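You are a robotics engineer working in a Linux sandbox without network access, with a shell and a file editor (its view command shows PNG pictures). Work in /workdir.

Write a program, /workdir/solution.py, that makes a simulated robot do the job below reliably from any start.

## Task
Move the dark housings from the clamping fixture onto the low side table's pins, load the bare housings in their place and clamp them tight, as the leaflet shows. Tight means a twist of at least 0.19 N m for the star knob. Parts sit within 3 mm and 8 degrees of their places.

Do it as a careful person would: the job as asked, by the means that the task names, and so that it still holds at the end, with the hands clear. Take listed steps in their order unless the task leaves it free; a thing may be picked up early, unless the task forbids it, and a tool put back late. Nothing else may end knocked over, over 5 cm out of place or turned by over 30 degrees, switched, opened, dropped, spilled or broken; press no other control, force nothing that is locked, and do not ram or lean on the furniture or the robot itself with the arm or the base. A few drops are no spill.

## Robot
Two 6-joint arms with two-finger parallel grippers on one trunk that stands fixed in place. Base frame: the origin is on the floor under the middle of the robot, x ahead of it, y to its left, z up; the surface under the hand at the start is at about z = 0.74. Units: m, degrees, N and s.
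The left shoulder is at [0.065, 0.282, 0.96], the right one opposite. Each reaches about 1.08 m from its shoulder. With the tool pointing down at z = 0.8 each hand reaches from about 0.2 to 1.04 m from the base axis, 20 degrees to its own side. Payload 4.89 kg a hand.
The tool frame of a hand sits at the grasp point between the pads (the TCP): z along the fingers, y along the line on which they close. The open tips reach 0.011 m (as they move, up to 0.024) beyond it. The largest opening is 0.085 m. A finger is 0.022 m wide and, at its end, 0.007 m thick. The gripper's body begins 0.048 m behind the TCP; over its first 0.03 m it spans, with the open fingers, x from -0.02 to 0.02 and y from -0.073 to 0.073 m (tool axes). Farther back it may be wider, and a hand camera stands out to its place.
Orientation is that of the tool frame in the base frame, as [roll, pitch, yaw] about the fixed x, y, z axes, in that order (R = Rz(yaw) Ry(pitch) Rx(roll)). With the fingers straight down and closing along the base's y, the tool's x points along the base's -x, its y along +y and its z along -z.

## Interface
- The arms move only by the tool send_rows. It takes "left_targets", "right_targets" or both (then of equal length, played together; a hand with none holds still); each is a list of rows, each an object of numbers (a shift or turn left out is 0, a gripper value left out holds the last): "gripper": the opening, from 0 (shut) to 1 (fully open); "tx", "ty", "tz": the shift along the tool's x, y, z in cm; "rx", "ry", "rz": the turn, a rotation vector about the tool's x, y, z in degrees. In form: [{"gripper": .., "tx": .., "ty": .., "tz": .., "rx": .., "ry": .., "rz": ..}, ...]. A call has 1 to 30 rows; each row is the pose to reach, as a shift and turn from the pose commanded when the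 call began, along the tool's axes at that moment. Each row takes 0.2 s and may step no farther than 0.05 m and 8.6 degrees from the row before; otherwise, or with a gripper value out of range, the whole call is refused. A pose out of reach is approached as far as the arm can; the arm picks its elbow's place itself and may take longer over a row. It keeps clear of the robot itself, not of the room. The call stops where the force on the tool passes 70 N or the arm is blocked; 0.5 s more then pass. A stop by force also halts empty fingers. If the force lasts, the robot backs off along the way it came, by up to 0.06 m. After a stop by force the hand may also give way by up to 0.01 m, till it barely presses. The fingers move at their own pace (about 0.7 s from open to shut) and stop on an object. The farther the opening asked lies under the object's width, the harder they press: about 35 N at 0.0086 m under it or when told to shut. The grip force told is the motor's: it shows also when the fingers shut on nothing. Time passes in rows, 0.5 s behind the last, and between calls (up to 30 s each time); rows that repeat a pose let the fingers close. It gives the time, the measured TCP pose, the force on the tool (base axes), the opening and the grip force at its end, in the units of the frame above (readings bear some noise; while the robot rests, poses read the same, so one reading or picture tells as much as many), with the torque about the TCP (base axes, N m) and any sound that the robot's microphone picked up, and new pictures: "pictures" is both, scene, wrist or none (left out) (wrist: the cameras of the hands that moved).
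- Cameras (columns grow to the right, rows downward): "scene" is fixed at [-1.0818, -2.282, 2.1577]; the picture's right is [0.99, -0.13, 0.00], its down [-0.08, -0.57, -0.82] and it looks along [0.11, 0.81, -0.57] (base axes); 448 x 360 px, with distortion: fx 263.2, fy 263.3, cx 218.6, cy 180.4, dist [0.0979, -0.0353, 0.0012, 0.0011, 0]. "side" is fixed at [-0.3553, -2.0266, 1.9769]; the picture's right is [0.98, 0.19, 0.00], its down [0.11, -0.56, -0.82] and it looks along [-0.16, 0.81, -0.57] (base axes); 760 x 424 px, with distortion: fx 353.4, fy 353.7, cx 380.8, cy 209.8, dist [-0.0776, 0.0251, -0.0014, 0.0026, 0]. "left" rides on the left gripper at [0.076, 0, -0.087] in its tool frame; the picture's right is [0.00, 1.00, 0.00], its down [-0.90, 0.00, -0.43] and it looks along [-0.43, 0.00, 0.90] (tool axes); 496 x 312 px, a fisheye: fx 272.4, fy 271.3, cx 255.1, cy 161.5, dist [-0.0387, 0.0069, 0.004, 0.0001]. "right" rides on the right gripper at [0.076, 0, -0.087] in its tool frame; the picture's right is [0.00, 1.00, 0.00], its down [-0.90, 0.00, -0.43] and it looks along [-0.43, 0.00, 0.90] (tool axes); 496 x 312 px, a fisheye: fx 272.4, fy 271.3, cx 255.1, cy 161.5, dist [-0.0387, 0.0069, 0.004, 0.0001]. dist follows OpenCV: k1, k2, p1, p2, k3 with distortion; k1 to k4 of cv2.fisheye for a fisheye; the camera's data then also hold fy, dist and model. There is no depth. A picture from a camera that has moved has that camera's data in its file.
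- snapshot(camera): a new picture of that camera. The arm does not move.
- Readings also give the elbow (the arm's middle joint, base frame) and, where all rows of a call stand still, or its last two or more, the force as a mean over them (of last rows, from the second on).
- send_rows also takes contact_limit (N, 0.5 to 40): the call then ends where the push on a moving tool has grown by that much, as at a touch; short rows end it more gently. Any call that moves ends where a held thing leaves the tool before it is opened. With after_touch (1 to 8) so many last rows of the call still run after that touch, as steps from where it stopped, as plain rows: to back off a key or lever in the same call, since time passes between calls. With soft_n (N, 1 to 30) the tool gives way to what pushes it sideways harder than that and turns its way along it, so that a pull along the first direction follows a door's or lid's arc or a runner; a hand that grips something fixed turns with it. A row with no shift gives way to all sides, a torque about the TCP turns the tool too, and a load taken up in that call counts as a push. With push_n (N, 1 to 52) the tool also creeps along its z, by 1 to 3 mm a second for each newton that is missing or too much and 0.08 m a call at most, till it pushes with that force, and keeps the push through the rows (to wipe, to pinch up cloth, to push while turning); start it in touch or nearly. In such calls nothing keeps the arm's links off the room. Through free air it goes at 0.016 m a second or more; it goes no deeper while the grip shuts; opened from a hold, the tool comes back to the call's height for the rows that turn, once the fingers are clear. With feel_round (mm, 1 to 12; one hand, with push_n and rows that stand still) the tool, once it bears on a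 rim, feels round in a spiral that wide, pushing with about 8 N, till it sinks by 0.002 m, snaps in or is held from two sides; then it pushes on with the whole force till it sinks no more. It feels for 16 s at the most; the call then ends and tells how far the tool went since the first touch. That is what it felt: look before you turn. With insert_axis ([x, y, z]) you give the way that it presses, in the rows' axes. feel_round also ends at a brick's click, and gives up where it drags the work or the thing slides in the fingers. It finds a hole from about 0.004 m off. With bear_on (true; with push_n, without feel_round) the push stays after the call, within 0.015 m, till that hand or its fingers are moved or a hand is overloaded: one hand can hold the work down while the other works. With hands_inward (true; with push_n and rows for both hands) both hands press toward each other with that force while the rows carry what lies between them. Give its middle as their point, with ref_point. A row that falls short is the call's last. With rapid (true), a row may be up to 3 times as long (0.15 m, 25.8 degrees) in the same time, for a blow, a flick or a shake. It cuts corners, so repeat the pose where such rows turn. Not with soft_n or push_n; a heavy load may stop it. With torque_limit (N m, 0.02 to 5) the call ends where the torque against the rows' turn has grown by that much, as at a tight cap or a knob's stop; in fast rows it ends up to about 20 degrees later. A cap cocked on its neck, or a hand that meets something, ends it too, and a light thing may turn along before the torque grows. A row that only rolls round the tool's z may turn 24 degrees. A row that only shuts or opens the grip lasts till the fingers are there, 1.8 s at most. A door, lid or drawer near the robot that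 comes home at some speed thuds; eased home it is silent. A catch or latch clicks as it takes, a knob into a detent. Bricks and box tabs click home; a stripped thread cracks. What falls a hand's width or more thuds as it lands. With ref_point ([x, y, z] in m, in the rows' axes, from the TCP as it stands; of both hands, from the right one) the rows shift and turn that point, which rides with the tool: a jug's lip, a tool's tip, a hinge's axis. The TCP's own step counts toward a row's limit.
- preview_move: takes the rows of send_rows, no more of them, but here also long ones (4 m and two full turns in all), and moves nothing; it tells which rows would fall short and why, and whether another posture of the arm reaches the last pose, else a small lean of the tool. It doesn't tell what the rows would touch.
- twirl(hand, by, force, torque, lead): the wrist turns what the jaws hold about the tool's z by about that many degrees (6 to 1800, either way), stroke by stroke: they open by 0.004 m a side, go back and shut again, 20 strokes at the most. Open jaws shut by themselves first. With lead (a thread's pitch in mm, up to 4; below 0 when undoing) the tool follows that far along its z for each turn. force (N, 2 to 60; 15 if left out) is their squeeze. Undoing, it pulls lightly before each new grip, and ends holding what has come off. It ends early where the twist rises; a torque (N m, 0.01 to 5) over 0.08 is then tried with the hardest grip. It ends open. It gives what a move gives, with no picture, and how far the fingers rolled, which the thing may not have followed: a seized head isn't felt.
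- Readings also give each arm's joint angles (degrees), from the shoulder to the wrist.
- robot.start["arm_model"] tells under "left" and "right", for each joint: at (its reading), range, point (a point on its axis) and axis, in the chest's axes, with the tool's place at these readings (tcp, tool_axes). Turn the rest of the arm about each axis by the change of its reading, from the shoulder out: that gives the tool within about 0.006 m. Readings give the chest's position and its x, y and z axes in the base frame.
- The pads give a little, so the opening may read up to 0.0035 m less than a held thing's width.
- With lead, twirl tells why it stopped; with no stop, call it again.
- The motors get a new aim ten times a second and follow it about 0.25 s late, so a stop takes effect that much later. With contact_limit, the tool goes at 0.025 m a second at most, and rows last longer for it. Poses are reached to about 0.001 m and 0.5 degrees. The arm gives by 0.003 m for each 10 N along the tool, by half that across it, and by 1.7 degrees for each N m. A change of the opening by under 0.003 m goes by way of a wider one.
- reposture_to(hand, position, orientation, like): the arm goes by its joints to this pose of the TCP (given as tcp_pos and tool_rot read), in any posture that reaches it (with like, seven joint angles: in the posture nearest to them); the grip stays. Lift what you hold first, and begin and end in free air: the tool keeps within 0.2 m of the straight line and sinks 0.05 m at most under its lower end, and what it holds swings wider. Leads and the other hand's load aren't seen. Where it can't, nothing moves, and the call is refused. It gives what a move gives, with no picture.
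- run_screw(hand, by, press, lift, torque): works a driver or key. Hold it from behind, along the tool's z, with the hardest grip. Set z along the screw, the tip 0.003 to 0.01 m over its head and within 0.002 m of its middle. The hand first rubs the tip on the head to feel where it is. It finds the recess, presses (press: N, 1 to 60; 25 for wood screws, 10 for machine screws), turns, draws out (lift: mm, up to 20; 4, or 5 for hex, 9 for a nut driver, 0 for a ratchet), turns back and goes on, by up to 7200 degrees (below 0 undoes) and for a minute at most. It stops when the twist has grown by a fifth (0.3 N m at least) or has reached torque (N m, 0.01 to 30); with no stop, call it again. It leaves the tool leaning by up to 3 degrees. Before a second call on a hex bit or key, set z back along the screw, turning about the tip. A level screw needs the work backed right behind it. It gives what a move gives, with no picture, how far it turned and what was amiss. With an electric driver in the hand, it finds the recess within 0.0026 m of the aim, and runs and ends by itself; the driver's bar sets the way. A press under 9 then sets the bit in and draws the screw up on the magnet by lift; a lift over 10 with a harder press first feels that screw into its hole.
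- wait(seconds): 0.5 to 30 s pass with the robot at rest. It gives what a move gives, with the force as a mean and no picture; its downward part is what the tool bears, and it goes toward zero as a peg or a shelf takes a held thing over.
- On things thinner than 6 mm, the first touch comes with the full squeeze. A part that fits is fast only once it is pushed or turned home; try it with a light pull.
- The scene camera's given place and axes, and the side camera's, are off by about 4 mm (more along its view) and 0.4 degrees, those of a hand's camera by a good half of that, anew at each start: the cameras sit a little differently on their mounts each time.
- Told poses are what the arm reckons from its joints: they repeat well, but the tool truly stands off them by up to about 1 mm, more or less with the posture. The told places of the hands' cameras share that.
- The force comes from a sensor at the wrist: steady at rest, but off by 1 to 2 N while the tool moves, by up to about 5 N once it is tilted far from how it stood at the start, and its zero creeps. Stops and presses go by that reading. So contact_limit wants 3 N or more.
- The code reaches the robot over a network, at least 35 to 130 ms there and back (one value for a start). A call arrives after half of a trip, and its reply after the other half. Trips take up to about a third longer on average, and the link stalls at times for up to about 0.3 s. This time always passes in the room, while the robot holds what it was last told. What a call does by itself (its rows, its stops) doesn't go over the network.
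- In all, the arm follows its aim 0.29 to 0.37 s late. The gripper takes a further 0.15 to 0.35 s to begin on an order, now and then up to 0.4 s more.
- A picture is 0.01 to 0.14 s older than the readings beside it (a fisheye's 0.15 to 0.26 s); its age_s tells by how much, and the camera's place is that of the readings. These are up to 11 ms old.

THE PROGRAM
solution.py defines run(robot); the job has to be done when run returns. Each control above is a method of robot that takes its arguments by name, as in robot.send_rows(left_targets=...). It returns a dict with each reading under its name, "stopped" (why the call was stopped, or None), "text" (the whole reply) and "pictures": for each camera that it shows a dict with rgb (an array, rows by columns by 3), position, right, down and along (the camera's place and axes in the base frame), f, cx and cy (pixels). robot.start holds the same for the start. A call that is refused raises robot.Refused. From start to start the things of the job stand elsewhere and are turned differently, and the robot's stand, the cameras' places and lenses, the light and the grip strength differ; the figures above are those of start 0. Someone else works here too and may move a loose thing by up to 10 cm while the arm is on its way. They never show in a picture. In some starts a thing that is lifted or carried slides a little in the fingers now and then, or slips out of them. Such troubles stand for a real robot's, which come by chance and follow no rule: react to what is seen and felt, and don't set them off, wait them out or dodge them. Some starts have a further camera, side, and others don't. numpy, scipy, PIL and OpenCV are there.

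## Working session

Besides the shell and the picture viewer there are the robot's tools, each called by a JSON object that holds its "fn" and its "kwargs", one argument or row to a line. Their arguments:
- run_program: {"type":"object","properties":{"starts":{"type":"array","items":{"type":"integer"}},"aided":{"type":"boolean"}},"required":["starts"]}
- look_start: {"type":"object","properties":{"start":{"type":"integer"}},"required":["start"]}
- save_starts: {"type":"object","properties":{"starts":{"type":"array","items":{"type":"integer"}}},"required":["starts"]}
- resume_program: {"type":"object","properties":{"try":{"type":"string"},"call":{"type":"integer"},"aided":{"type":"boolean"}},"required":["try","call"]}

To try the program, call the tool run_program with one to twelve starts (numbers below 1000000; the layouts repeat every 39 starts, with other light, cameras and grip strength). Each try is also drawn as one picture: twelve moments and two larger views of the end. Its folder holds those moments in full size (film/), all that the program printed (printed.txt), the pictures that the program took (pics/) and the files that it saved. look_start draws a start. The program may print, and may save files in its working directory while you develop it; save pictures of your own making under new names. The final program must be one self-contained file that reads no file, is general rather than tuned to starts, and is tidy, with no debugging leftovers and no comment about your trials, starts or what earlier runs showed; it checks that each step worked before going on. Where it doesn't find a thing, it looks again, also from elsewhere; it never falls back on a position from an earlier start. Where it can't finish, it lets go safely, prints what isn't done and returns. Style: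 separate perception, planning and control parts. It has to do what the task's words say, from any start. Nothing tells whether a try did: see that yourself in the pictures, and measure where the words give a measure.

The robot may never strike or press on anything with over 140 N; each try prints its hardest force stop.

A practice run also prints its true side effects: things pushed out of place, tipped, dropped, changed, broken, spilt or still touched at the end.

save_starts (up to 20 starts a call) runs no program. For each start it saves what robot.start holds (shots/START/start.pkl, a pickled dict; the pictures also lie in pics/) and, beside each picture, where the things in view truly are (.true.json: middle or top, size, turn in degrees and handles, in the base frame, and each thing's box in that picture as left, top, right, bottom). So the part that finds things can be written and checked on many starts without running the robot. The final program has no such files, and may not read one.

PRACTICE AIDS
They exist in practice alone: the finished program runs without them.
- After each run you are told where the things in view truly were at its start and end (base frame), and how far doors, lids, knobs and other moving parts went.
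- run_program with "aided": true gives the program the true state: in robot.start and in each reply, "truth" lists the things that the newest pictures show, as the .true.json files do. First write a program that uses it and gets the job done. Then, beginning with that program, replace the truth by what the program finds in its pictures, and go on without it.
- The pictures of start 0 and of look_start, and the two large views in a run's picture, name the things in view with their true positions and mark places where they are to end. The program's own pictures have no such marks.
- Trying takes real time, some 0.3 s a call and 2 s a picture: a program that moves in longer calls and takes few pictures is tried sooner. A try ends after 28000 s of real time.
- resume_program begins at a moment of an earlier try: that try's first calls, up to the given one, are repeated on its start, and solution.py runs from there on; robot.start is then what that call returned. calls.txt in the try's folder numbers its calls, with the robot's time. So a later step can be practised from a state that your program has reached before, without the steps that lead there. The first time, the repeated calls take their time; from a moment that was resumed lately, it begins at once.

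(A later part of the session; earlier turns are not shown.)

```bash
cd /workdir; cat src/00_head.py src/10_geometry.py src/20_shapes.py src/42_grips.py src/50_control.py
```

```text
"""Change the housings on a clamping fixture.

The dark housings go onto the side table's pins, the bare ones onto the fixture's pins, then
the spider goes onto the post and the star knob is screwed tight. The parts of this file:

    geometry     poses and outlines
    shapes       what the things and the gripper look like
    perception   finds the things in the pictures of the hands' cameras
    planning     chooses grasps, free spots and paths that touch nothing
    control      moves the arms and checks every step
    job          the order of the work
"""
import itertools
from contextlib import contextmanager, suppress
from dataclasses import dataclass, replace
from functools import cache, cached_property
from operator import itemgetter

import cv2
import numpy as np
from scipy.linalg import block_diag
from scipy.sparse.csgraph import dijkstra
from scipy.spatial import ConvexHull, distance_matrix
from scipy.spatial.transform import Rotation

MM = 0.001
TABLE_Z = 0.74
HANDS = ("right", "left")
TWIST = 0.38        # N m; twice what counts as tight
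# ---------------------------------------------------------------------------------------------
# Geometry
# ---------------------------------------------------------------------------------------------

def frame(position=(0.0, 0.0, 0.0), rotation=np.eye(3)):
    """A pose as a 4 x 4 matrix, or a stack of them."""
    position, rotation = np.asarray(position, float), np.asarray(rotation, float)
    pose = np.zeros(np.broadcast_shapes(position.shape[:-1], rotation.shape[:-2]) + (4, 4))
    pose[..., :3, :3], pose[..., :3, 3], pose[..., 3, 3] = rotation, position, 1.0
    return pose


def shift(x=0.0, y=0.0, z=0.0):
    return frame((x, y, z))


def turn(axis, degrees):
    return frame(rotation=Rotation.from_euler(axis, degrees, degrees=True).as_matrix())


def motion(step):
    """The pose for a shift and a rotation vector, given as six numbers."""
    return frame(step[..., :3], Rotation.from_rotvec(step[..., 3:]).as_matrix())


def step_of(pose):
    """The shift and the rotation vector of a pose, as six numbers."""
    rotation = Rotation.from_matrix(pose[..., :3, :3]).as_rotvec()
    return np.concatenate([pose[..., :3, 3], rotation], axis=-1)


def inverse(pose):
    return np.linalg.inv(pose)


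def carry(pose, points):
    """Points given in a frame (or in each of a stack of frames), in that frame's parent."""
    return points @ np.swapaxes(pose[..., :3, :3], -1, -2) + pose[..., None, :3, 3]


def nudged(pose, step, pivot):
    """A pose shifted and turned about a pivot, all in base axes."""
    return frame(pivot) @ motion(step) @ frame(-pivot) @ pose


def apart(first, second):
    """Distance (m) and angle (degrees) between two poses."""
    step = step_of(inverse(first) @ second)
    return np.linalg.norm(step[..., :3], axis=-1), np.degrees(np.linalg.norm(step[..., 3:], axis=-1))


def lean_of(pose):
    """Angle (degrees) between a frame's z axis and the upright."""
    return np.degrees(np.arccos(np.clip(pose[..., 2, 2], -1.0, 1.0)))


def lowest(poses, points):
    """The height of the lowest of some points that ride on a pose, or on each of a stack of poses."""
    return (poses[..., 2, :3] @ points.T).min(axis=-1) + poses[..., 2, 3]


def unit(vectors):
    return vectors / (np.linalg.norm(vectors, axis=-1, keepdims=True) + 1e-12)


def rounded(*circles):
    """The anticlockwise convex outline around circles given as (x, y, radius)."""
    angles = np.radians(np.arange(0, 360, 15))
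    ring = np.c_[np.cos(angles), np.sin(angles)]
    points = np.vstack([(x, y) + ring * radius * 1.005 for x, y, radius in circles])
    return points[ConvexHull(points).vertices]


def box(x0, x1, y0, y1):
    x0, x1, y0, y1 = *sorted((x0, x1)), *sorted((y0, y1))
    return np.array([(x0, y0), (x1, y0), (x1, y1), (x0, y1)], float)


def along(outline, spacing):
    """Evenly spaced points on a closed outline, and its direction at each."""
    sides = np.roll(outline, -1, axis=0) - outline
    lengths = np.linalg.norm(sides, axis=1)
    ends = np.cumsum(lengths)
    count = max(6, round(ends[-1] / spacing))
    places = (np.arange(count) + 0.5) * ends[-1] / count
    side = np.searchsorted(ends, places)
    directions = unit(sides[side])
    return outline[side] + directions * (places - ends[side] + lengths[side])[:, None], directions


def outward(directions):
    """The level outward normals of an anticlockwise outline."""
    return np.c_[directions[:, 1], -directions[:, 0], np.zeros(len(directions))]


def at_height(points, z):
    return np.c_[points, np.full(len(points), float(z))]


def depth_in(outline, place):
    """How far a place lies inside an outline (negative outside)."""
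    return cv2.pointPolygonTest(outline.astype(np.float32), (float(place[0]), float(place[1])), True)
# ---------------------------------------------------------------------------------------------
# Shapes (dimensions in mm, each shape in its own frame with z up from its underside)
# ---------------------------------------------------------------------------------------------

GREEN, DARK, LIGHT, YELLOW, BLUE, TAN, CREAM, MASKED, NOT_DARK = range(9)
UP = np.array([0.0, 0.0, 1.0])
NEAR = 20 * MM


class Shape:
    """A rigid body made of convex prisms, with the contours and colours that a camera sees."""

    def __init__(self, name, spacing, symmetry=1):
        self.name = name
        self.spacing = spacing
        self.symmetry = symmetry            # how often a full turn about z brings it onto itself
        self.solids = []                    # (face planes, lowest corner, highest corner)
        self.skin = np.zeros((0, 3))        # points spread over the surface
        self.contours = np.zeros((0, 14))   # point, direction, both faces' normals, is a crease, range
        self.patches = np.zeros((0, 8))     # point, normal, colour, weight
        self.seats = []                     # poses that it offers to other things

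    def prism(self, outline, low, high, seen="top side bottom", place=np.eye(4)):
        """Add a convex prism; `seen` names the edges that show in pictures."""
        corners = carry(place, np.vstack([at_height(outline, low), at_height(outline, high)]) * MM)
        planes = np.unique(ConvexHull(corners).equations.round(7), axis=0)
        self.solids.append((planes, corners.min(axis=0), corners.max(axis=0)))
        points, directions = along(outline, self.spacing)
        for name, z, face in (("top", high, UP), ("bottom", low, -UP)):
            if name in seen:
                self._contour(at_height(points, z), at_height(directions, 0), outward(directions), face, 1, place)
        count = max(1, round((high - low) / self.spacing))
        if "side" in seen:
            faces = outward(unit(np.roll(outline, -1, axis=0) - outline))
            before = np.roll(faces, 1, axis=0)
            for z in low + (np.arange(count) + 0.5) * (high - low) / count:
                self._contour(at_height(outline, z), UP, faces, before, np.sum(faces * before, 1) < 0.7, place)
        rings = [at_height(points, z) * MM for z in np.linspace(low, high, count + 1)]
        self.skin = np.vstack([self.skin, carry(place, np.vstack(rings))] + [corners] * (len(outline) < 9))

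    def mark(self, outline, z, face=UP, within=np.inf):
        """Add the contour of a hole or of a spot in a level face, which shows within some distance."""
        points, directions = along(outline, self.spacing)
        self._contour(at_height(points, z), at_height(directions, 0), face, face, 1, np.eye(4), within * MM)

    def colour(self, points, normals, colour, weight):
        """Add surface points of one colour, which share a weight."""
        columns = [np.broadcast_to(normals, points.shape), np.tile((colour, weight / len(points)), (len(points), 1))]
        self.patches = np.vstack([self.patches, np.hstack([points * MM] + columns)])

    def colour_ring(self, outline, z, spacing, colour, weight, normal=UP):
        self.colour(at_height(along(outline, spacing)[0], z), normal, colour, weight)

    def colour_wall(self, outline, heights, spacing, colour, weight):
        points, directions = along(outline, spacing)
        for z in heights:
            self.colour(at_height(points, z), outward(directions), colour, weight / len(heights))

    def _contour(self, points, direction, face, other_face, crease, place, within=np.inf):
        vectors = [np.broadcast_to(v, points.shape) @ place[:3, :3].T for v in (direction, face, other_face)]
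        rows = np.c_[carry(place, points * MM), np.hstack(vectors), np.broadcast_to(crease, len(points)),
                     np.full(len(points), within)]
        self.contours = np.vstack([self.contours, rows])

    @cached_property
    def middle(self):
        return (self.skin.min(axis=0) + self.skin.max(axis=0)) / 2

    @cached_property
    def radius(self):
        return np.linalg.norm(self.skin - self.middle, axis=1).max()

    @cached_property
    def pivot(self):
        """The middle of what shows from above."""
        return np.average(self.patches[:, :3], axis=0, weights=self.patches[:, 7] * (self.patches[:, 5] > 0))

    def distance(self, points, limit):
        """How far at least points lie outside the body (negative inside), up to a limit."""
        nearest = np.full(len(points), limit)
        for planes, low, high in self.solids:
            outside_box = np.maximum(low - points, points - high).max(axis=1)
            close = np.flatnonzero(outside_box < limit)
            outside = (points[close] @ planes[:, :3].T + planes[:, 3]).max(axis=1)
            nearest[close] = np.minimum(nearest[close], np.maximum(outside, outside_box[close]))
        return nearest

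    def hides(self, points, eye, margin=-0.7 * MM):
        """Which points the body, grown by a margin, hides from an eye."""
        planes = np.vstack([solid[0] for solid in self.solids])
        firsts = np.cumsum([0] + [len(solid[0]) for solid in self.solids[:-1]])
        start = points @ planes[:, :3].T + planes[:, 3] - margin
        slope = planes[:, :3] @ eye + planes[:, 3] - margin - start + 1e-12
        crossing = -start / slope
        enters = np.maximum.reduceat(np.where(slope < 0, crossing, 0.0), firsts, axis=1)
        leaves = np.minimum.reduceat(np.where(slope > 0, crossing, 1.0), firsts, axis=1)
        return np.any(np.maximum(enters, 0.0) < np.minimum(leaves, 1.0), axis=1)


def disc(x, y, radius):
    return rounded((x, y, radius))


def housing_shape(name, colour):
    """A diamond foot, a drop-shaped body and a cap with a bright boss; x points to the dot."""
    shape = Shape(name, spacing=6)
    foot = rounded((-2, 0, 27.6), (39, 0, 8), (-38, 0, 9))
    shape.prism(foot, 0, 6, "top bottom")
    shape.prism(HOUSING_BODY, 6, 71, "side")
    shape.prism(rounded((-2, 0, 26.5), (18.5, 0, 12.5)), 71, 77, "top bottom")
    shape.prism(disc(-2, 0, 13), 77, 84, "top")
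    shape.mark(disc(-2, 0, 6.7), 84)
    shape.mark(disc(22.9, 0, 4.5), 77.3)
    shape.mark(disc(-2, 0, 13), 77, within=150)
    for angle in np.radians((60, 120, 180, 240, 300)):
        shape.mark(disc(-2 + 22 * np.cos(angle), 22 * np.sin(angle), 2.2), 78.5, within=150)
    shape.mark(disc(39, 0, 2.9), 6)
    shape.mark(disc(-38, 0, 3.9), 6)
    shape.colour_wall(HOUSING_BODY, (15, 30, 45, 62), 14, colour, 10)
    shape.colour_wall(foot, (3,), 12, LIGHT, 3)
    shape.colour_ring(disc(-2, 0, 19), 77, 20, colour, 1.5)
    shape.colour(at_height(np.array([(x * 33, y * 9) for x in (1, -1) for y in (1, -1)]), 6), UP, colour, 1.5)
    shape.colour_ring(rounded((0, 0, 20), (30, 0, 5), (-30, 0, 5)), 0, 20, colour, 4, -UP)
    shape.colour_ring(disc(-2, 0, 10), 84, 8, LIGHT, 1.5)
    shape.colour_ring(disc(-2, 0, 2.5), 84, 4, DARK, 1)
    shape.colour_ring(disc(22.9, 0, 1.5), 77, 4, YELLOW, 1.5)
    return shape


def spider_shape():
    """A hub with a square hole along x and y, and four arms on the diagonals, flush with its underside."""
    shape = Shape("spider", spacing=7, symmetry=4)
    for x in (49.5, -49.5):
        shape.prism(rounded((x, 49.5, 10), (-x, -49.5, 10)), 0, 10, "top bottom")
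    shape.contours = shape.contours[np.hypot(*shape.contours[:, :2].T) > 18 * MM]
    shape.spacing = 4
    shape.prism(disc(0, 0, 18), 0, 20, "top side")
    arms = np.array([(x * share, 49.5 * share) for x in (49.5, -49.5) for share in (-1, -0.7, -0.4, 0.4, 0.7, 1)])
    for face, hub_z, arms_z in ((UP, 20, 10), (-UP, 0, 0)):
        shape.mark(box(-7, 7, -7, 7), hub_z, face)
        shape.colour(at_height(arms, arms_z), face, TAN, 4)
        shape.colour_ring(disc(0, 0, 13), hub_z, 10, TAN, 1, face)
    return shape


def knob_shape():
    """A six-pointed star with a point along x, on a brass collar."""
    shape = Shape("star knob", spacing=3, symmetry=6)
    angles = np.radians(np.arange(0, 360, 30))
    star = np.c_[np.cos(angles), np.sin(angles)] * np.tile((20.0, 16.5), 6)[:, None]
    shape.prism(star, 3.5, 20)
    shape.prism(disc(0, 0, 9), 0, 3.5, "bottom")
    shape.colour_wall(disc(0, 0, 17), (8, 15), 12, DARK, 2)
    for face, end_z, star_z, middle_colour in ((UP, 20, 20, DARK), (-UP, 0, 3.5, YELLOW)):
        shape.mark(disc(0, 0, 4.2), end_z, face)
        shape.colour_ring(disc(0, 0, 6.6), end_z, 6, middle_colour, 1, face)
        shape.colour_ring(disc(0, 0, 13.5), star_z, 7, DARK, 1.5, face)
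        shape.colour_ring(disc(0, 0, 29), 20 - end_z, 15, NOT_DARK, 2, face)
    return shape


def add_seat(shape, x, y, base, top, toward, colour):
    """A round pad between a yellow-collared and a dark pin; `toward` is +1 or -1 along y."""
    shape.prism(disc(x, y, 22), base, top, "top")
    shape.colour_ring(disc(x, y, 14), top, 15, colour, 1)
    for offset, collar in ((41, YELLOW), (-36, DARK)):
        shape.prism(disc(x, y + toward * offset, 7.5), base, top, "top")
        shape.prism(box(x - 3, x + 3, y + toward * offset - 3, y + toward * offset + 3), top, top + 15, "")
        shape.colour_ring(disc(x, y + toward * offset, 4.5), top, 5, collar, 0.5)
    shape.seats.append(shift(x * MM, (y + 2 * toward) * MM, top * MM) @ turn("z", 90 * toward))


def fixture_shape():
    shape = Shape("fixture", spacing=9, symmetry=2)
    shape.prism(box(-95, 95, -125, 125), 0, 14, "top")
    shape.colour_ring(box(-86, 86, -116, 116), 14, 40, LIGHT, 6)
    shape.colour_ring(box(-110, 110, -140, 140), 0, 45, GREEN, 5)
    for x, y in itertools.product((1, -1), repeat=2):
        add_seat(shape, 50 * x, 50 * y, 14, 26, y, LIGHT)
        shape.mark(disc(82 * x, 112 * y, 4), 14)
    shape.prism(box(-6.9, 6.9, -6.9, 6.9), 14, 122, "side")
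    shape.prism(disc(0, 0, 3.7), 122, 144, "top")
    return shape


def side_table_shape():
    shape = Shape("side table", spacing=9)
    shape.prism(box(-98, 98, -126, 120), 54, 62.5, "")
    shape.mark(box(-95.8, 95.8, -123.8, 117.6), 62.5)
    shape.colour_ring(box(-80, 80, -114, 108), 62.5, 40, BLUE, 6)
    shape.colour_ring(box(-10, 10, -100, 100), 62.5, 50, BLUE, 2)
    for x, y in itertools.product((1, -1), repeat=2):
        add_seat(shape, 48 * x, 59 * y, 62, 69, -1, CREAM)
        leg = np.array([83 * x, 108 * y - 3])
        shape.prism(leg + box(-15, 15, -15, 15), 0, 3, "")
        shape.prism(leg + box(-8, 8, -8, 8), 3, 54, "")
    return shape


def leaflet_shape():
    """A sheet that leans back on a prop, away from its lower edge along y."""
    shape = Shape("leaflet", spacing=25)
    length, sheet = 306, turn("y", -60)
    shape.prism(box(0, length, -210, 210), -2, 0, "top", sheet)
    shape.prism(np.array([(5, 0), (193, 0), (153, 256)]), -208, 208, "", turn("x", 90))
    face = np.array(list(itertools.product(np.linspace(0.05, 0.95, 6) * length, np.linspace(-204, 204, 7), [0])))
    shape.colour(carry(sheet, face), sheet[:3, 2], CREAM, 6)
    border = [(-8, y) for y in range(-200, 201, 50)] + [(x, y) for x in (2, 10, 20) for y in (-218, 218)]
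    shape.colour(at_height(np.array(border), 0), UP, GREEN, 3)
    return shape


def finger_reach(opening):
    """How far the finger tips stand beyond the TCP at an opening."""
    return np.sqrt((57.5 * MM) ** 2 - (opening / 2 - 5.7 * MM) ** 2) - 33 * MM


def finger_shape(opening):
    """Both fingers with their knuckles, in the tool frame."""
    shape = Shape("gripper", spacing=12)
    half, tip = opening / 2 / MM, finger_reach(opening) / MM
    for side in (1, -1):
        shape.prism(box(-11, 11, side * half, side * (half + 7.5)), tip - 7, tip, "")
        shape.prism(box(-11, 11, side * half, side * (half + 13.5)), tip - 39, tip - 7, "")
        shape.prism(box(-20, 20, side * (half - 2), side * (half + 32)), -50, tip - 42, "")
        shape.prism(box(-20, 20, side * 25, side * 73), -100, -48, "")
    return shape


@cache
def gripper_points(opening):
    """Points all over the gripper and its camera, in the tool frame."""
    shape = finger_shape(opening)
    shape.spacing = 18
    shape.prism(box(-20, 20, -25, 25), -90, -48, "")
    shape.prism(box(-55, -30, -30, 30), -118, -82, "")
    shape.prism(box(60, 100, -16, 16), -115, -83, "")
    shape.prism(disc(0, 0, 40), -150, -90, "")
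    undersides = np.array([(0, 0, -48), (70, 0, -83), (80, 0, -83), (90, 0, -83), (48, 0, -100)]) * MM
    return np.vstack([shape.skin, undersides])


HOUSING_BODY = rounded((-2, 0, 25), (18.5, 0, 11))
DARK_HOUSING = housing_shape("dark housing", DARK)
BARE_HOUSING = housing_shape("bare housing", LIGHT)
SPIDER = spider_shape()
KNOB = knob_shape()
FIXTURE = fixture_shape()
SIDE_TABLE = side_table_shape()
LEAFLET = leaflet_shape()

STATIONS = (SIDE_TABLE, FIXTURE, LEAFLET)
HOUSINGS = (DARK_HOUSING, BARE_HOUSING)
PARTS = (*HOUSINGS, SPIDER, KNOB)
EXPECTED = {SIDE_TABLE: 1, FIXTURE: 1, LEAFLET: 1, DARK_HOUSING: 4, BARE_HOUSING: 4, SPIDER: 1, KNOB: 1}

# The half turn after which a part looks much the same as before.
LOOKALIKE = {**dict.fromkeys(HOUSINGS, shift(x=-4 * MM) @ turn("z", 180)),
             SPIDER: shift(z=10 * MM) @ turn("x", 180), KNOB: shift(z=20 * MM) @ turn("x", 180)}

SPIDER_SEAT, KNOB_SEAT = 110 * MM, 138 * MM     # heights on the fixture; the knob's is where its thread starts
KNOB_TRAVEL = 8 * MM
THREAD_LEAD = 1.25 * MM
LEAD_IN = {DARK_HOUSING: 15 * MM, BARE_HOUSING: 15 * MM, SPIDER: 34 * MM, KNOB: 6 * MM}    # from a pin's tip down
LIFT = {DARK_HOUSING: 85 * MM, BARE_HOUSING: 85 * MM, SPIDER: 55 * MM, KNOB: 25 * MM}      # till it is clear


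def turns_of(shape):
    """The turns about z in which a shape fits its seat."""
    return np.array([turn("z", yaw) for yaw in range(0, 360, 10 if shape is KNOB else 360 // shape.symmetry)])


@dataclass(eq=False)
class Thing:
    """A shape at a pose in the base frame."""
    shape: Shape
    pose: np.ndarray
    seated: bool = False        # was felt and seen to go home on a seat

    @property
    def middle(self):
        return carry(self.pose, self.shape.middle[None])[0]

    @property
    def pivot(self):
        return carry(self.pose, self.shape.pivot[None])[0]

    def distance(self, points, limit=NEAR):
        return self.shape.distance(carry(inverse(self.pose), points), limit)
# ---------------------------------------------------------------------------------------------
# Planning: ways to hold the parts
# ---------------------------------------------------------------------------------------------

FULL_OPENING = 85 * MM
WIDE, NARROW = 22 * MM, 11 * MM     # by how much the fingers open beyond a part
HOVER = 100 * MM                    # how far behind its grip a hand stops to look
APPROACH = np.array([shift(z=-back * HOVER) for back in (0, 0.12, 0.25, 0.4, 0.55, 0.75, 1)])


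@dataclass(eq=False)
class Grip:
    """A way to hold a shape."""
    pose: np.ndarray        # of the tool, in the shape's frame
    width: float            # between the pads when they hold it
    spare: float            # how much wider they open on the way to it
    cost: float
    steady: bool            # good enough to seat the part, not only to carry it

    def points(self, spare=0.0):
        return gripper_points(round(self.width + spare, 3))


def grip_pair(contact, yaw, tilt, back, width, cost, steady):
    """One grip with a wide and one with a narrow opening; the TCP stays `back` behind the contact."""
    pose = frame(np.multiply(contact, MM)) @ turn("z", yaw) @ turn("y", tilt) @ DOWN @ shift(z=-back * MM)
    return [Grip(pose, width * MM, spare, cost + abs(tilt) / 15 + extra, steady)
            for spare, extra in ((min(WIDE, FULL_OPENING - width * MM), 0.0), (NARROW, 1.5))]


def housing_grips():
    """Grips on the body or the cap, steady where both pads meet the body's round part."""
    holds = [(53, 0, 0.0), (53, 8, 0.7), (42, 0, 0.5), (42, 8, 1.0), (74, 0, 2.5), (74, 11, 3.5)]
    for yaw, tilt, (height, back, cost) in itertools.product(range(0, 360, 15), range(-105, 106, 15), holds):
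        if (height < 50 and abs(tilt) < 45) or (height > 70 and abs(tilt) > 30):
            continue
        across = HOUSING_BODY @ turn("z", yaw)[:2, 1]
        middle = HOUSING_BODY[[across.argmin(), across.argmax()]].mean(axis=0)
        askew = min(yaw % 180, -yaw % 180)
        width = np.ptp(across) + 2 * (height > 70)
        yield from grip_pair((*middle, height), yaw, tilt, back, width, cost + askew / 30, askew <= 45)


def knob_grips():
    """Grips on two points of the star, and slanting ones between the points to turn the knob over."""
    for yaw, tilt, higher in itertools.product(range(30, 390, 60), range(-30, 31, 15), (0, 4)):
        yield from grip_pair((0, 0, 11), yaw, tilt, 15 + higher + abs(tilt) / 6, 35, higher / 4, tilt == 0)
    for yaw, side, (height, tilt) in itertools.product(range(0, 360, 60), (1, -1), ((11, 45), (8, 135))):
        yield from grip_pair((0, 0, height), yaw, side * tilt, 20, 39, 1.0, False)


def spider_grips():
    """Grips in the corners between the arms, and slanting ones on an arm to turn the spider over."""
    for yaw in range(0, 360, 90):
        yield from grip_pair((0, 0, 5), yaw, 0, 18.5, 50, 0.0, True)
        on_arm = carry(turn("z", yaw), np.array([(35.0, 35.0, 5.0)]))[0]
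        for side in (1, -1):
            yield from grip_pair(on_arm, yaw + 135 - 90 * side, 135 * side, 18, 20, 1.0 + side / 2, False)


@cache
def grips_of(shape):
    if shape in HOUSINGS:
        return [grip for grip in housing_grips()
                if shape.distance(carry(grip.pose, palm_points(grip)), NEAR).min() > 2 * MM]
    return list(spider_grips() if shape is SPIDER else knob_grips())


def halfway_rests(thing):
    """The turns in which a thing that isn't upright may be set down, to get upright from there."""
    if thing.shape is KNOB:         # on its side
        return [turn("y", 90) @ turn("z", roll) for roll in range(0, 360, 60)]
    if thing.shape is SPIDER:       # on the tip of one arm, from where it sinks flat
        return [turn("y", -50) @ turn("z", roll) for roll in range(45, 360, 90)]
    return [frame(rotation=thing.pose[:3, :3])]


def palm_points(grip):
    """The gripper's points without those of its pads and their roots, which come close to what it holds."""
    points = grip.points(grip.spare)
    return points[(points[:, 2] < -47 * MM) | (np.abs(points[:, 1]) > (grip.width + grip.spare) / 2 + 3 * MM)]
# ---------------------------------------------------------------------------------------------
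# Control: one arm
# ---------------------------------------------------------------------------------------------

class Trouble(Exception):
    """A step didn't go as planned."""


def eased(length):
    """Marks from 0 to a length, at most 1 apart, and closer together toward both ends."""
    for count in itertools.count(1):
        speeds = np.minimum(np.minimum(np.arange(count), np.arange(count)[::-1]) + 1, 3) / 3
        if speeds.sum() >= length:
            return np.cumsum(speeds) * length / speeds.sum()


class Arm:
    """Moves one hand and keeps its latest readings."""

    ROW_TURN = np.radians(7.0)
    CALL_LENGTH = 14            # in full rows

    def __init__(self, robot, hand):
        self.robot, self.hand, self.reading = robot, hand, robot.start
        self.camera = Camera()
        self.opening = self.width       # as last ordered

    @property
    def pose(self):
        return tool_pose(self.reading, self.hand)

    @property
    def width(self):
        return self.reading[f"{self.hand}_gripper_width"]

    def follow(self, path, pace=40 * MM, guard=None):
        """Go through tool poses at a pace (m a row). With a guard (N), stop at a touch and tell so."""
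        path = np.array([self.pose, *path])
        steps = step_of(inverse(path[:-1]) @ path[1:])
        lengths = 1e-6 + np.maximum(np.linalg.norm(steps[:, :3], axis=1) / pace,
                                    np.linalg.norm(steps[:, 3:], axis=1) / self.ROW_TURN)
        starts = np.cumsum(lengths) - lengths
        calls = int(np.ceil(lengths.sum() / self.CALL_LENGTH))
        for call in range(calls):
            marks = call * lengths.sum() / calls + eased(lengths.sum() / calls)
            index = np.searchsorted(starts, marks) - 1
            poses = path[index] @ motion(steps[index] * ((marks - starts[index]) / lengths[index])[:, None])
            stopped = self._send(step_of(inverse(self.pose) @ poses), **({"contact_limit": guard} if guard else {}))
            if stopped and guard and "changed by as much as was asked" in stopped:
                return True
            distance, angle = apart(self.pose, poses[-1])
            if stopped or distance > 8 * MM or angle > 4:
                raise Trouble(f"the {self.hand} hand didn't get through: {stopped or 'it fell short'}")
        return False

    def set_opening(self, opening):
        opening = min(opening, FULL_OPENING)
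        if abs(opening - self.opening) > 3 * MM:
            self.opening = opening
            self._call("send_rows", **{f"{self.hand}_targets": [{"gripper": float(opening / FULL_OPENING)}]})

    def look(self):
        self._send(np.zeros((1, 6)), pictures="wrist")
        return View(self.camera, self.reading, self.hand)

    def wait(self, seconds):
        self._call("wait", seconds=seconds)

    def screw(self, degrees, torque):
        """Turn what lies between the fingers down a thread; tells how far it went and whether it stopped."""
        stopped = self._call("twirl", hand=self.hand, by=degrees, force=15, torque=torque, lead=THREAD_LEAD / MM)
        self.opening = self.width
        return abs(self.reading.get("fingers rolled", 0.0)) / 360 * THREAD_LEAD, bool(stopped)

    def twist(self, degrees, torque):
        """Turn the tool slowly about its z; tells whether the twist rose to a torque on the way."""
        steps = np.outer(np.linspace(0, np.radians(degrees), 16)[1:], (0, 0, 0, 0, 0, 1))
        return "torque grew" in (self._send(steps, torque_limit=torque) or "")

    def _send(self, steps, **options):
        rows = [dict(zip(("tx", "ty", "tz", "rx", "ry", "rz"), map(float, (*step[:3] * 100, *np.degrees(step[3:])))))
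                for step in steps]
        return self._call("send_rows", **{f"{self.hand}_targets": rows}, **options)

    def _call(self, control, **arguments):
        try:
            self.reading = getattr(self.robot, control)(**arguments)
        except self.robot.Refused as refusal:
            raise Trouble(f"the robot refused: {refusal}") from refusal
        return self.reading["stopped"]
```

```bash
cd /workdir; cat src/30_views.py src/32_fitting.py src/34_scene.py
```

```text
# ---------------------------------------------------------------------------------------------
# Perception: pictures
# ---------------------------------------------------------------------------------------------

# Log ratios red/green and blue/green of each colour, relative to those of the table top.
TINTS = {GREEN: (0.0, 0.0), LIGHT: (0.17, 0.15), YELLOW: (0.27, -0.22), BLUE: (-0.02, 0.33),
         TAN: (0.40, -0.07), CREAM: (0.21, 0.05)}
DARK_BELOW = -0.25      # log brightness, relative to the table top, under which grey is dark
FACINGS = np.radians(np.arange(0, 180, 22.5))


def tool_pose(reading, hand):
    rotation = Rotation.from_euler("xyz", reading[f"{hand}_tool_rot"], degrees=True)
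    return frame(reading[f"{hand}_tcp_pos"], rotation.as_matrix())


class Camera:
    """A hand's camera, with what the pictures have told about its mount and its colours."""

    def __init__(self):
        self.mount = np.zeros(6)
        self.table_colour = np.log([105.0, 128.0, 122.0])

    def colours_of(self, rgb):
        """The colour class of each pixel, judged against the green table top."""
        logs = np.log(rgb + 8.0)
        red, green, blue = np.moveaxis(logs, -1, 0)
        table = (green - (red + blue) / 2 > 0.07) & (green > blue - 0.03) & (green > np.maximum(red + 0.06, 4.2))
        if table.mean() > 0.03:
            self.table_colour = np.median(logs[table], axis=0)
        logs -= self.table_colour
        red, blue = logs[..., 0] - logs[..., 1], logs[..., 2] - logs[..., 1]
        misfit = [(red - tint[0]) ** 2 + (blue - tint[1]) ** 2 for tint in TINTS.values()]
        colours = np.array(list(TINTS), np.uint8)[np.argmin(misfit, axis=0)]
        brightness = logs.mean(axis=-1)
        colours[np.isin(colours, (LIGHT, CREAM)) & (brightness < DARK_BELOW)] = DARK
        colours[brightness < -0.8] = DARK
        return colours


class View:
    """One fisheye picture of a hand's camera."""

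    def __init__(self, camera, reading, hand):
        picture = reading["pictures"][hand]
        axes = np.transpose([picture["right"], picture["down"], picture["along"]])
        self.camera = camera
        self.told = frame(picture["position"], Rotation.from_matrix(axes).as_matrix())
        self.focal = np.array([picture["f"], picture["fy"]])
        self.centre = np.array([picture["cx"], picture["cy"]])
        self.lens = np.r_[picture["dist"][::-1], 1.0]
        self.tool = tool_pose(reading, hand)
        smooth = cv2.GaussianBlur(np.array(picture["rgb"], np.float32), (0, 0), 0.7)
        self.slopes = [cv2.Sobel(smooth, -1, *order, scale=0.125) for order in ((1, 0), (0, 1))]
        self.colours = camera.colours_of(smooth)
        self._mask_gripper(reading[f"{hand}_gripper_width"])

    @property
    def pose(self):
        return self.told @ motion(self.camera.mount)

    def project(self, points):
        """Pixel coordinates of points in the base frame."""
        pose = self.pose
        local = (points - pose[:3, 3]) @ pose[:3, :3]
        radius = np.hypot(local[..., 0], local[..., 1]) + 1e-9
        angle = np.minimum(np.arctan2(radius, local[..., 2]), 1.5)
        scale = angle * np.polyval(self.lens, angle ** 2) / radius
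        return local[..., :2] * scale[..., None] * self.focal + self.centre

    def colours_at(self, pixels):
        """Colour classes at pixel coordinates; MASKED outside the picture and on the gripper."""
        return self.colours[self.cells(pixels)]

    def cells(self, pixels):
        """The rows and the columns nearest to pixel coordinates."""
        index = np.clip(np.rint(pixels), 0, np.array(self.colours.shape[::-1]) - 1).astype(int)
        return index[..., 1], index[..., 0]

    @cached_property
    def nearness(self):
        """For each of some directions, how near each pixel lies to an edge that faces that way (0 to 1)."""
        channel = np.argmax(np.hypot(*self.slopes), axis=-1)[..., None]
        du, dv = (np.take_along_axis(slope, channel, axis=-1)[..., 0] for slope in self.slopes)
        edges = cv2.Canny(np.int16(du * 16), np.int16(dv * 16), 32, 64, L2gradient=True) > 0
        alike = np.abs(np.cos(np.arctan2(dv, du) - FACINGS[:, None, None])) > 0.92
        distances = [cv2.distanceTransform(np.uint8(~(edges & way & (self.colours != MASKED))), cv2.DIST_L2, 3)
                     for way in alike]
        return np.exp(-np.square(np.minimum(distances, 20.0) / 2.7))

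    def _mask_gripper(self, opening):
        height, width = self.colours.shape
        pixels = np.stack(np.meshgrid(np.arange(1.5, width, 4), np.arange(1.5, height, 4)), axis=-1)
        offsets = (pixels - self.centre) / self.focal
        bent = np.linalg.norm(offsets, axis=-1, keepdims=True)
        angle = bent / np.polyval(self.lens, bent ** 2)
        rays = np.concatenate([unit(offsets) * np.sin(angle), np.cos(angle)], axis=-1)
        in_tool = inverse(self.tool) @ self.pose
        hidden = finger_shape(opening).hides(carry(in_tool, rays.reshape(-1, 3)), in_tool[:3, 3], 1.5 * MM)
        mask = cv2.resize(hidden.reshape(rays.shape[:2]).astype(np.uint8), (width, height))
        self.colours[mask > 0] = MASKED
        self.colours[:3] = self.colours[-3:] = self.colours[:, :3] = self.colours[:, -3:] = MASKED
# ---------------------------------------------------------------------------------------------
# Perception: fitting shapes to pictures
# ---------------------------------------------------------------------------------------------

def likeness_table():
    """How well a seen colour (column) bears out an expected one (row)."""
    table = np.eye(NOT_DARK + 1, MASKED + 1, dtype=np.float32)
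    table[NOT_DARK] = 1.0 - table[DARK]
    table[:, MASKED] = 0.4
    table[DARK, LIGHT] = 0.2
    table[LIGHT, [CREAM, DARK]] = 0.8, 0.3
    table[YELLOW, [CREAM, TAN]] = 0.4
    table[CREAM, [LIGHT, DARK]] = 0.3
    return table


def play(millimetres, degrees, axes=np.eye(3)):
    """How far a pose may be off along and about three axes, as a matrix that scales unit steps."""
    return block_diag(axes * np.multiply(millimetres, MM), axes * np.radians(degrees))


LIKENESS = likeness_table()
MOUNT_PLAY = play((2.5, 2.5, 2.5), (0.35, 0.35, 0.35))


def in_sight(points, view, scene):
    """Which points show in a view, hidden neither by the gripper nor by a thing of the scene."""
    shows = view.colours_at(view.project(points)) != MASKED
    eye = view.pose[:3, 3]
    rays = unit(points - eye)
    for thing in scene:
        toward = thing.middle - eye
        close = np.flatnonzero(shows & (toward @ toward - (rays @ toward) ** 2 < thing.shape.radius ** 2))
        if len(close):
            local = carry(inverse(thing.pose), np.vstack([eye, points[close]]))
            shows[close] = ~thing.shape.hides(local[1:], local[0])
    return shows


def patch_weights(thing, view, scene):
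    """How much each colour patch of a thing counts in a view."""
    patches = thing.shape.patches
    points = carry(thing.pose, patches[:, :3])
    facing = np.sum(patches[:, 3:6] @ thing.pose[:3, :3].T * unit(view.pose[:3, 3] - points), axis=1)
    return patches[:, 7] * np.maximum(facing, 0.0) * in_sight(points, view, {thing, *scene})


def exposure(thing, views, scene):
    """How much of a thing some views show; a clear view of it counts about a third."""
    return sum(patch_weights(thing, view, scene).sum() for view in views) / thing.shape.patches[:, 7].sum()


def best_views(thing, views, scene, count=6):
    """The views that show most of a thing."""
    worth = [exposure(thing, [view], scene) / np.linalg.norm(view.pose[:3, 3] - thing.middle) for view in views]
    return [views[i] for i in np.argsort(worth)[::-1][:count] if worth[i] > 0.1 * max(worth)]


def colour_fit(thing, poses, views, scene):
    """For each of some poses near a thing's own, how well the views' colours agree (0 to 1)."""
    patches = thing.shape.patches
    total, weight = np.zeros(len(poses)), 1e-6
    for view in views:
        weights = patch_weights(thing, view, scene)
        used = weights > 0
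        seen = view.colours_at(view.project(carry(poses, patches[used, :3])))
        total += LIKENESS[patches[used, 6].astype(int), seen] @ weights[used]
        weight += weights.sum()
    return total / weight


def search_colours(thing, views, scene, spread, rounds=6, tries=240, kept=20):
    """The pose near a thing's own at which its colours fit best, by sampling ever closer around good poses."""
    random = np.random.default_rng(0)
    moved, mean, cover = Thing(thing.shape, thing.pose), np.zeros(6), np.eye(6)
    for _ in range(rounds):
        steps = random.multivariate_normal(mean, cover, tries)
        fits = colour_fit(moved, nudged(thing.pose, steps @ spread.T, thing.pivot), views, scene)
        best = steps[np.argsort(fits - 0.001 * np.sum(steps ** 2, axis=1))[-kept:]]
        mean, cover = best.mean(axis=0), 0.9 * (best - mean).T @ (best - mean) / kept + 0.1 * cover
        moved.pose = nudged(thing.pose, spread @ mean, thing.pivot)
    return moved.pose


def visible_contours(thing, view, scene):
    """Points and directions, in the base frame, of the thing's contours that show in a view."""
    contours = thing.shape.contours
    eye = carry(inverse(thing.pose), view.pose[None, :3, 3])
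    contours = contours[np.linalg.norm(eye - contours[:, :3], axis=1) < contours[:, 13]]
    sight = unit(eye - contours[:, :3])
    one, other = np.sum(contours[:, 6:9] * sight, axis=1), np.sum(contours[:, 9:12] * sight, axis=1)
    contours = contours[np.where(contours[:, 12] > 0, np.maximum(one, other) > 0.1, one * other < 0)]
    contours = np.c_[carry(thing.pose, contours[:, :3]), contours[:, 3:6] @ thing.pose[:3, :3].T]
    return contours[in_sight(contours[:, :3], view, {thing, *scene})]


def search_edges(thing, views, scene, spread, seed=0, tries=2000, kept=30):
    """A pose, among many around a thing's own, at which its contours run nearest to like edges."""
    random = np.random.default_rng(seed)
    outlines = []
    for view in views:
        contours = visible_contours(thing, view, scene)
        du, dv = (view.project(contours[:, :3] + MM * contours[:, 3:]) - view.project(contours[:, :3])).T
        facing = np.argmax(np.abs(np.sin(np.arctan2(dv, du) - FACINGS[:, None])), axis=0)
        outlines.append((view, facing, carry(inverse(thing.pose), contours[:, :3])))
    best = np.zeros((1, 6))
    for scatter in (1.0, 0.3, 0.12):
        steps = np.vstack([best, random.choice(best, tries) + random.normal(0.0, scatter, (tries, 6))])
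        poses = nudged(thing.pose, steps @ spread.T, thing.middle)
        fits = sum(view.nearness[(facing, *view.cells(view.project(carry(poses, points))))].sum(axis=1)
                   for view, facing, points in outlines)
        best = steps[np.argsort(fits)[-kept:]]
    return nudged(thing.pose, spread @ best[-1], thing.middle)


def edge_offsets(contours, view, reach):
    """Look across each contour for the picture's edge.

    Returns the edge's offset in pixels, how clear it is (0 to 1), and how many pixels the
    contour moves toward it for each metre that its point moves along the base axes.
    """
    points, directions = contours[:, :3], contours[:, 3:]
    pixels = view.project(points)
    change = (view.project(points[:, None] + 1e-4 * np.eye(3)) - pixels[:, None]) / 1e-4
    tangent = unit(np.einsum("nk,nkc->nc", directions, change))
    normal = tangent[:, ::-1] * (1, -1)
    offsets = np.arange(-reach - 0.5, reach + 0.6, 0.5)
    line = (pixels[:, None] + normal[:, None] * offsets[:, None]).astype(np.float32)
    du, dv = (cv2.remap(slope, line, None, cv2.INTER_LINEAR) for slope in view.slopes)
    across, lengthwise = (np.linalg.norm(du * way[:, :1, None] + dv * way[:, 1:, None], axis=-1)
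                          for way in (normal, tangent))
    before, here, after = across[:, :-2], across[:, 1:-1], across[:, 2:]
    strength = np.maximum(here - lengthwise[:, 1:-1] - 1.5, 0.0)
    peak = (here >= before) & (here > after) & (view.colours_at(line[:, 1:-1]) != MASKED)
    clear = strength / (strength + 6.0) * peak
    best = np.arange(len(points)), np.argmax(clear * np.exp(-(offsets[1:-1] / reach) ** 2), axis=1)
    vertex = 0.25 * (before - after)[best] / np.minimum((before - 2 * here + after)[best], -1e-6)
    return offsets[1:-1][best[1]] + np.clip(vertex, -0.25, 0.25), clear[best], np.einsum("nkc,nc->nk", change, normal)


def fit_edges(plays, views, scene, reaches=(4, 3, 2, 2), cameras=()):
    """Move things until their contours lie on the pictures' edges.

    `plays` maps each thing to how far its pose may be off. The mounts of the given cameras
    are adjusted along with the things.
    """
    slot = {unknown: slice(6 * i, 6 * i + 6) for i, unknown in enumerate([*plays, *cameras])}
    spread = block_diag(*plays.values(), *[MOUNT_PLAY] * len(cameras))
    stiffness = np.linalg.inv(spread @ spread.T)
    moved = np.concatenate([np.zeros(6 * len(plays)), *[camera.mount for camera in cameras]])
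    for reach in reaches:
        matrix, pull = stiffness.copy(), -stiffness @ moved
        for view, thing in itertools.product(views, plays):
            contours = visible_contours(thing, view, scene)
            if not len(contours):
                continue
            offset, clear, way = edge_offsets(contours, view, reach)
            rows = np.zeros((len(contours), len(moved)))
            rows[:, slot[thing]] = np.c_[way, np.cross(contours[:, :3] - thing.middle, way)]
            if view.camera in slot:
                axes, eye = view.pose[:3, :3], view.pose[:3, 3]
                rows[:, slot[view.camera]] = -np.c_[way @ axes, np.cross(contours[:, :3] - eye, way) @ axes]
            weights = clear / (1.0 + (3.0 * offset / reach) ** 2)
            matrix += rows.T * weights @ rows
            pull += rows.T @ (weights * offset)
        step = np.linalg.solve(matrix, pull)
        moved += step
        for thing in plays:
            thing.pose = nudged(thing.pose, step[slot[thing]], thing.middle)
        for camera in cameras:
            camera.mount = moved[slot[camera]].copy()


def edge_fit(thing, views, scene):
    """The share of a thing's visible contours that lie on a clear edge."""
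    found, count = 0.0, 5
    for view in views:
        contours = visible_contours(thing, view, scene)
        if len(contours):
            offset, clear, _ = edge_offsets(contours, view, 2)
            found += np.sum(np.minimum(2.0 * clear, 1.0) * np.exp(-(offset / 1.1) ** 2))
            count += len(contours)
    return found / count


def likeness(thing, views, scene):
    """How well the colours and the edges in some views bear a thing out, from 0 to 1."""
    return colour_fit(thing, thing.pose[None], views, scene)[0] ** 2 * edge_fit(thing, views, scene)


def refit(thing, views, scene, spread):
    """Fit a thing that may be well off its pose to the edges of close views; returns how well it fits."""
    others = [other for other in scene if other is not thing]
    poses = [thing.pose] + [search_edges(thing, views[-1:], others, spread, seed) for seed in range(3)]
    rivals = [Thing(thing.shape, pose) for pose in poses]
    for rival in rivals:
        fit_edges({rival: 0.7 * spread}, views, others)
    fits = [edge_fit(rival, views, others) - 0.02 * (rival is not rivals[0]) for rival in rivals]
    thing.pose = rivals[np.argmax(fits)].pose
    return max(fits)
# ---------------------------------------------------------------------------------------------
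# Perception: finding the things
# ---------------------------------------------------------------------------------------------

class Overhead:
    """Maps, level by level, of the colours that a set of views sees over the table."""

    CELL, LEVEL, BORDER = 5 * MM, 6 * MM, 56

    def __init__(self, views):
        self.views = views
        self.places = np.stack(np.meshgrid(np.arange(0.15, 1.2, self.CELL), np.arange(-0.9, 0.55, self.CELL),
                                           indexing="ij"), axis=-1)
        self.seen, self.maps = {}, {}

    def likeness(self, colour, level):
        """How much each place of a level looks like a colour, with a border all round."""
        if level not in self.seen:
            points = np.dstack([self.places, np.full(self.places.shape[:2], TABLE_Z + level * self.LEVEL)])
            self.seen[level] = np.array([view.colours_at(view.project(points)) for view in self.views])
        if (colour, level) not in self.maps:
            seen = self.seen[level]
            shown = seen != MASKED
            likeness = ((LIKENESS[colour][seen] * shown).sum(axis=0) + 0.15) / (shown.sum(axis=0) + 0.5)
            likeness = likeness.astype(np.float32)
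            if colour == YELLOW:
                likeness = cv2.dilate(likeness, np.ones((2, 2)))
            self.maps[colour, level] = np.pad(likeness, self.BORDER, constant_values=0.3)
        return self.maps[colour, level]

    def table_outline(self):
        """The corners of the green table top."""
        green = self.likeness(GREEN, 0)[self.BORDER:-self.BORDER, self.BORDER:-self.BORDER] > 0.6
        places = self.places[cv2.erode(green.astype(np.uint8), np.ones((5, 5))) > 0]
        return places[ConvexHull(places).vertices]

    def guesses(self, shape, rests):
        """Things of a shape, in any of its resting ways, where the colours suggest them; the likeliest first."""
        rows, columns = self.places.shape[:2]
        best, which = np.zeros((rows, columns), np.float32), np.zeros((rows, columns), int)
        for index, rest in enumerate(rests):
            points = carry(rest, shape.patches[:, :3] - 2 * MM * shape.patches[:, 3:6]) - (0.0, 0.0, TABLE_Z)
            weights = shape.patches[:, 7] * np.clip(0.4 + shape.patches[:, 3:6] @ rest[2, :3], 0.0, 1.0)
            cells = np.rint(points / (self.CELL, self.CELL, self.LEVEL)).astype(int) + (self.BORDER, self.BORDER, 0)
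            score = np.zeros_like(best)
            for (i, j, level), colour, weight in zip(cells, shape.patches[:, 6].astype(int), weights / weights.sum()):
                if weight > 0:
                    cv2.scaleAdd(self.likeness(colour, level)[i:i + rows, j:j + columns], weight, score, score)
            which[score > best] = index
            best = np.maximum(best, score)
        peaks = (best == cv2.dilate(best, np.ones((11, 11)))) & (best > 0.45)
        for i, j in sorted(np.argwhere(peaks), key=lambda cell: -best[tuple(cell)]):
            yield Thing(shape, shift(*self.places[i, j]) @ rests[which[i, j]])


def standing(shape, yaw_step, heights=(0,)):
    """Upright poses of a shape, with its middle over the origin, at heights (mm) over the table."""
    return [shift(z=TABLE_Z + height * MM) @ turn("z", yaw) @ shift(*-shape.middle[:2])
            for height in heights for yaw in np.arange(0, 360 / shape.symmetry, yaw_step)]


def lying(shape, height, roll, yaws):
    """Poses of a shape on its side, with its middle at a height (mm) and the given way of it facing down."""
    return [shift(z=TABLE_Z + height * MM) @ turn("z", yaw) @ turn("y", 90) @ turn("z", -roll) @ shift(*-shape.middle)
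            for yaw in yaws]


def resting_ways(shape, usual):
    """Sets of poses in which a shape may rest: the usual ones, or else the others."""
    halves = np.arange(0, 360, 15).reshape(2, -1)
    if shape in STATIONS:
        return [standing(shape, 5)] if usual else []
    if usual:
        return [standing(shape, 15, (0, 13, 26, 66)) if shape in HOUSINGS else standing(shape, 10)]
    if shape in HOUSINGS:
        tilts = [(0, 0, 0, 16 * np.cos(way), 16 * np.sin(way), 0) for way in np.radians(np.arange(0, 360, 60))]
        leaning = [nudged(rest, np.radians(tilt), rest[:3, 3] + 42 * MM * UP)
                   for rest in standing(shape, 20, (8,)) for tilt in tilts]
        return [leaning] + [lying(shape, 27, roll, yaws) for roll in (61, -61, 121, -121) for yaws in halves]
    raised = [standing(shape, 10, heights) for heights in ((14, 26), (63, 75), (110, 120, 132), (145, 153))]
    return raised + [lying(shape, 18, 0, yaws) for yaws in halves if shape is KNOB]


def usual_play(shape):
    """How far the pose of a thing that was just found may be off."""
    if shape in STATIONS:
        return play((8, 8, 0.05), (0.02, 0.02, 3))
    return play((4, 4, 4), (9, 9, 10)) if shape in HOUSINGS else play((4, 4, 2), (2, 2, 8))


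def raised_to(thing, height):
    """A thing's pose, raised as far as it takes for no part of it to lie under a height."""
    return shift(z=max(height - lowest(thing.pose, thing.shape.skin), 0.0)) @ thing.pose


def ground(thing):
    """Put a thing that all but rests on the table exactly there."""
    if lean_of(thing.pose) < 4 and abs(thing.pose[2, 3] - TABLE_Z) < 4 * MM:
        level = turn("z", np.degrees(np.arctan2(thing.pose[1, 0], thing.pose[0, 0])))
        thing.pose = shift(*(thing.pivot - carry(level, thing.shape.pivot[None])[0])[:2], TABLE_Z) @ level
    else:
        thing.pose = raised_to(thing, TABLE_Z)


class Scene:
    """The things on the table, as far as the pictures have shown them."""

    FAINT_FIT, FAIR_FIT, GOOD_FIT = 0.11, 0.16, 0.28

    def __init__(self):
        self.things = []
        self.table = None

    def all(self, shape):
        return [thing for thing in self.things if thing.shape is shape]

    def others(self, thing):
        return [other for other in self.things if other is not thing]

    def parts_near(self, places, reach):
        """The parts within reach of any of some places, the nearest first."""
        gap = {thing: np.linalg.norm(places - thing.middle, axis=1).min() for thing in self.things}
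        return [thing for thing in sorted(gap, key=gap.get) if thing.shape in PARTS and gap[thing] < reach]

    @contextmanager
    def without(self, things):
        """Pretend for a while that some things aren't there."""
        kept, self.things = self.things, [thing for thing in self.things if thing not in things]
        yield
        self.things = kept

    def lacks(self, shape):
        return EXPECTED[shape] - len(self.all(shape))

    def missing(self):
        return [shape for shape in EXPECTED if self.lacks(shape)]

    def margin_on_table(self, place):
        """How far a place lies inside the table's edge."""
        return depth_in(self.table, place)

    def fit(self, thing, views):
        """How well views bear a thing out, from 0 to 1."""
        return likeness(thing, best_views(thing, views, self.things), self.things)

    def settle(self, thing, views, spread=None):
        """Fit a thing of roughly known pose to views; returns how well it fits."""
        spread = usual_play(thing.shape) if spread is None else spread
        views, others = best_views(thing, views, self.things), self.others(thing)
        reaches = (9, 6, 4, 3, 2) if thing.shape is LEAFLET else (4, 3, 2, 2)

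        def snapped(pose):
            rival = Thing(thing.shape, pose)
            fit_edges({rival: spread}, views, others, reaches)
            rival.pose = raised_to(rival, TABLE_Z - 2.5 * MM)
            return likeness(rival, views, others), rival.pose

        starts = thing.pose, search_colours(thing, views, others, spread)
        fit, thing.pose = max(map(snapped, starts), key=itemgetter(0))
        if thing.shape in LOOKALIKE:
            reversed_fit, reversed_pose = snapped(thing.pose @ LOOKALIKE[thing.shape])
            if reversed_fit > 1.1 * fit:
                fit, thing.pose = reversed_fit, reversed_pose
        return fit

    def survey(self, views, calibrate=False):
        """Drop the things that the views contradict and look for all that are missing."""
        cameras = list(dict.fromkeys(view.camera for view in views)) if calibrate else []
        for thing in [thing for thing in self._shown(views, self.things) if not self._fixed(thing)]:
            if not self._borne_out(thing, views):
                self.things.remove(thing)
        for least in (self.FAIR_FIT, self.GOOD_FIT):
            known = list(self.things)
            for kinds in (STATIONS, PARTS):
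                overhead = Overhead(views)
                if self.table is None:
                    self.table = overhead.table_outline()
                for usual in (True, False):
                    self._look_for(kinds, usual, overhead, least)
                free = [thing for thing in self._shown(views, self.things) if calibrate or thing not in known]
                if free:
                    plays = {thing: usual_play(thing.shape) for thing in free}
                    fit_edges(plays, views, self.things, (5, 4, 3, 2, 2), cameras)
            self.things = [thing for thing in self.things if thing in known or self.fit(thing, views) > self.GOOD_FIT]
            if not self.missing():
                break
        for thing in self.things:
            ground(thing)

    def _fixed(self, thing):
        """Whether a thing isn't to be doubted: a bench's fitting, or a seated part that another may cover."""
        covers = [other for other in self.things if np.linalg.norm((other.middle - thing.middle)[:2]) < 0.1
                  and other.middle[2] > thing.middle[2] + 10 * MM and other.shape in PARTS]
        return thing.shape in (FIXTURE, SIDE_TABLE) or thing.seated and bool(covers or self.missing())

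    def _borne_out(self, thing, views):
        """Whether views show a thing at its pose or close by; a seated part gets the benefit of a doubt."""
        before, fit = thing.pose, self.fit(thing, views)
        if fit > self.GOOD_FIT or self.settle(thing, views) > self.GOOD_FIT:
            return True
        thing.pose = before
        return thing.seated and fit > self.FAINT_FIT

    def _shown(self, views, things):
        """Those of some things that the views show well from close by."""
        def close(thing):
            return [view for view in views if np.linalg.norm(view.pose[:3, 3] - thing.middle) < 0.56]

        return [thing for thing in things if exposure(thing, close(thing), self.things) > 0.25]

    def _look_for(self, kinds, usual, overhead, least):
        def possible(guess):
            return self._can_rest(guess) and exposure(guess, overhead.views, self.things) > 0.2

        guesses = []
        for shape in filter(self.lacks, kinds):
            for rests in resting_ways(shape, usual):
                guesses += itertools.islice(filter(possible, overhead.guesses(shape, rests)), self.lacks(shape) + 2)
        fits = {guess: self.settle(guess, overhead.views) for guess in guesses}
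        for guess in sorted(guesses, key=fits.get, reverse=True):
            if fits[guess] > least and self.lacks(guess.shape) and possible(guess):
                self.things.append(guess)

    def _can_rest(self, guess):
        """Whether a guess lies over the table, on it or on one of the things, and inside none of them."""
        skin = carry(guess.pose, guess.shape.skin[::3])
        core = 0.75 * skin + 0.25 * guess.middle
        return (self.margin_on_table(guess.middle) > (-0.1 if guess.shape in STATIONS else 0.0)
                and min([skin[:, 2].min() - TABLE_Z] + [thing.distance(skin).min() for thing in self.things]) < 10 * MM
                and all(np.mean(thing.distance(core) < -2 * MM) < 0.1 for thing in self.things))
```

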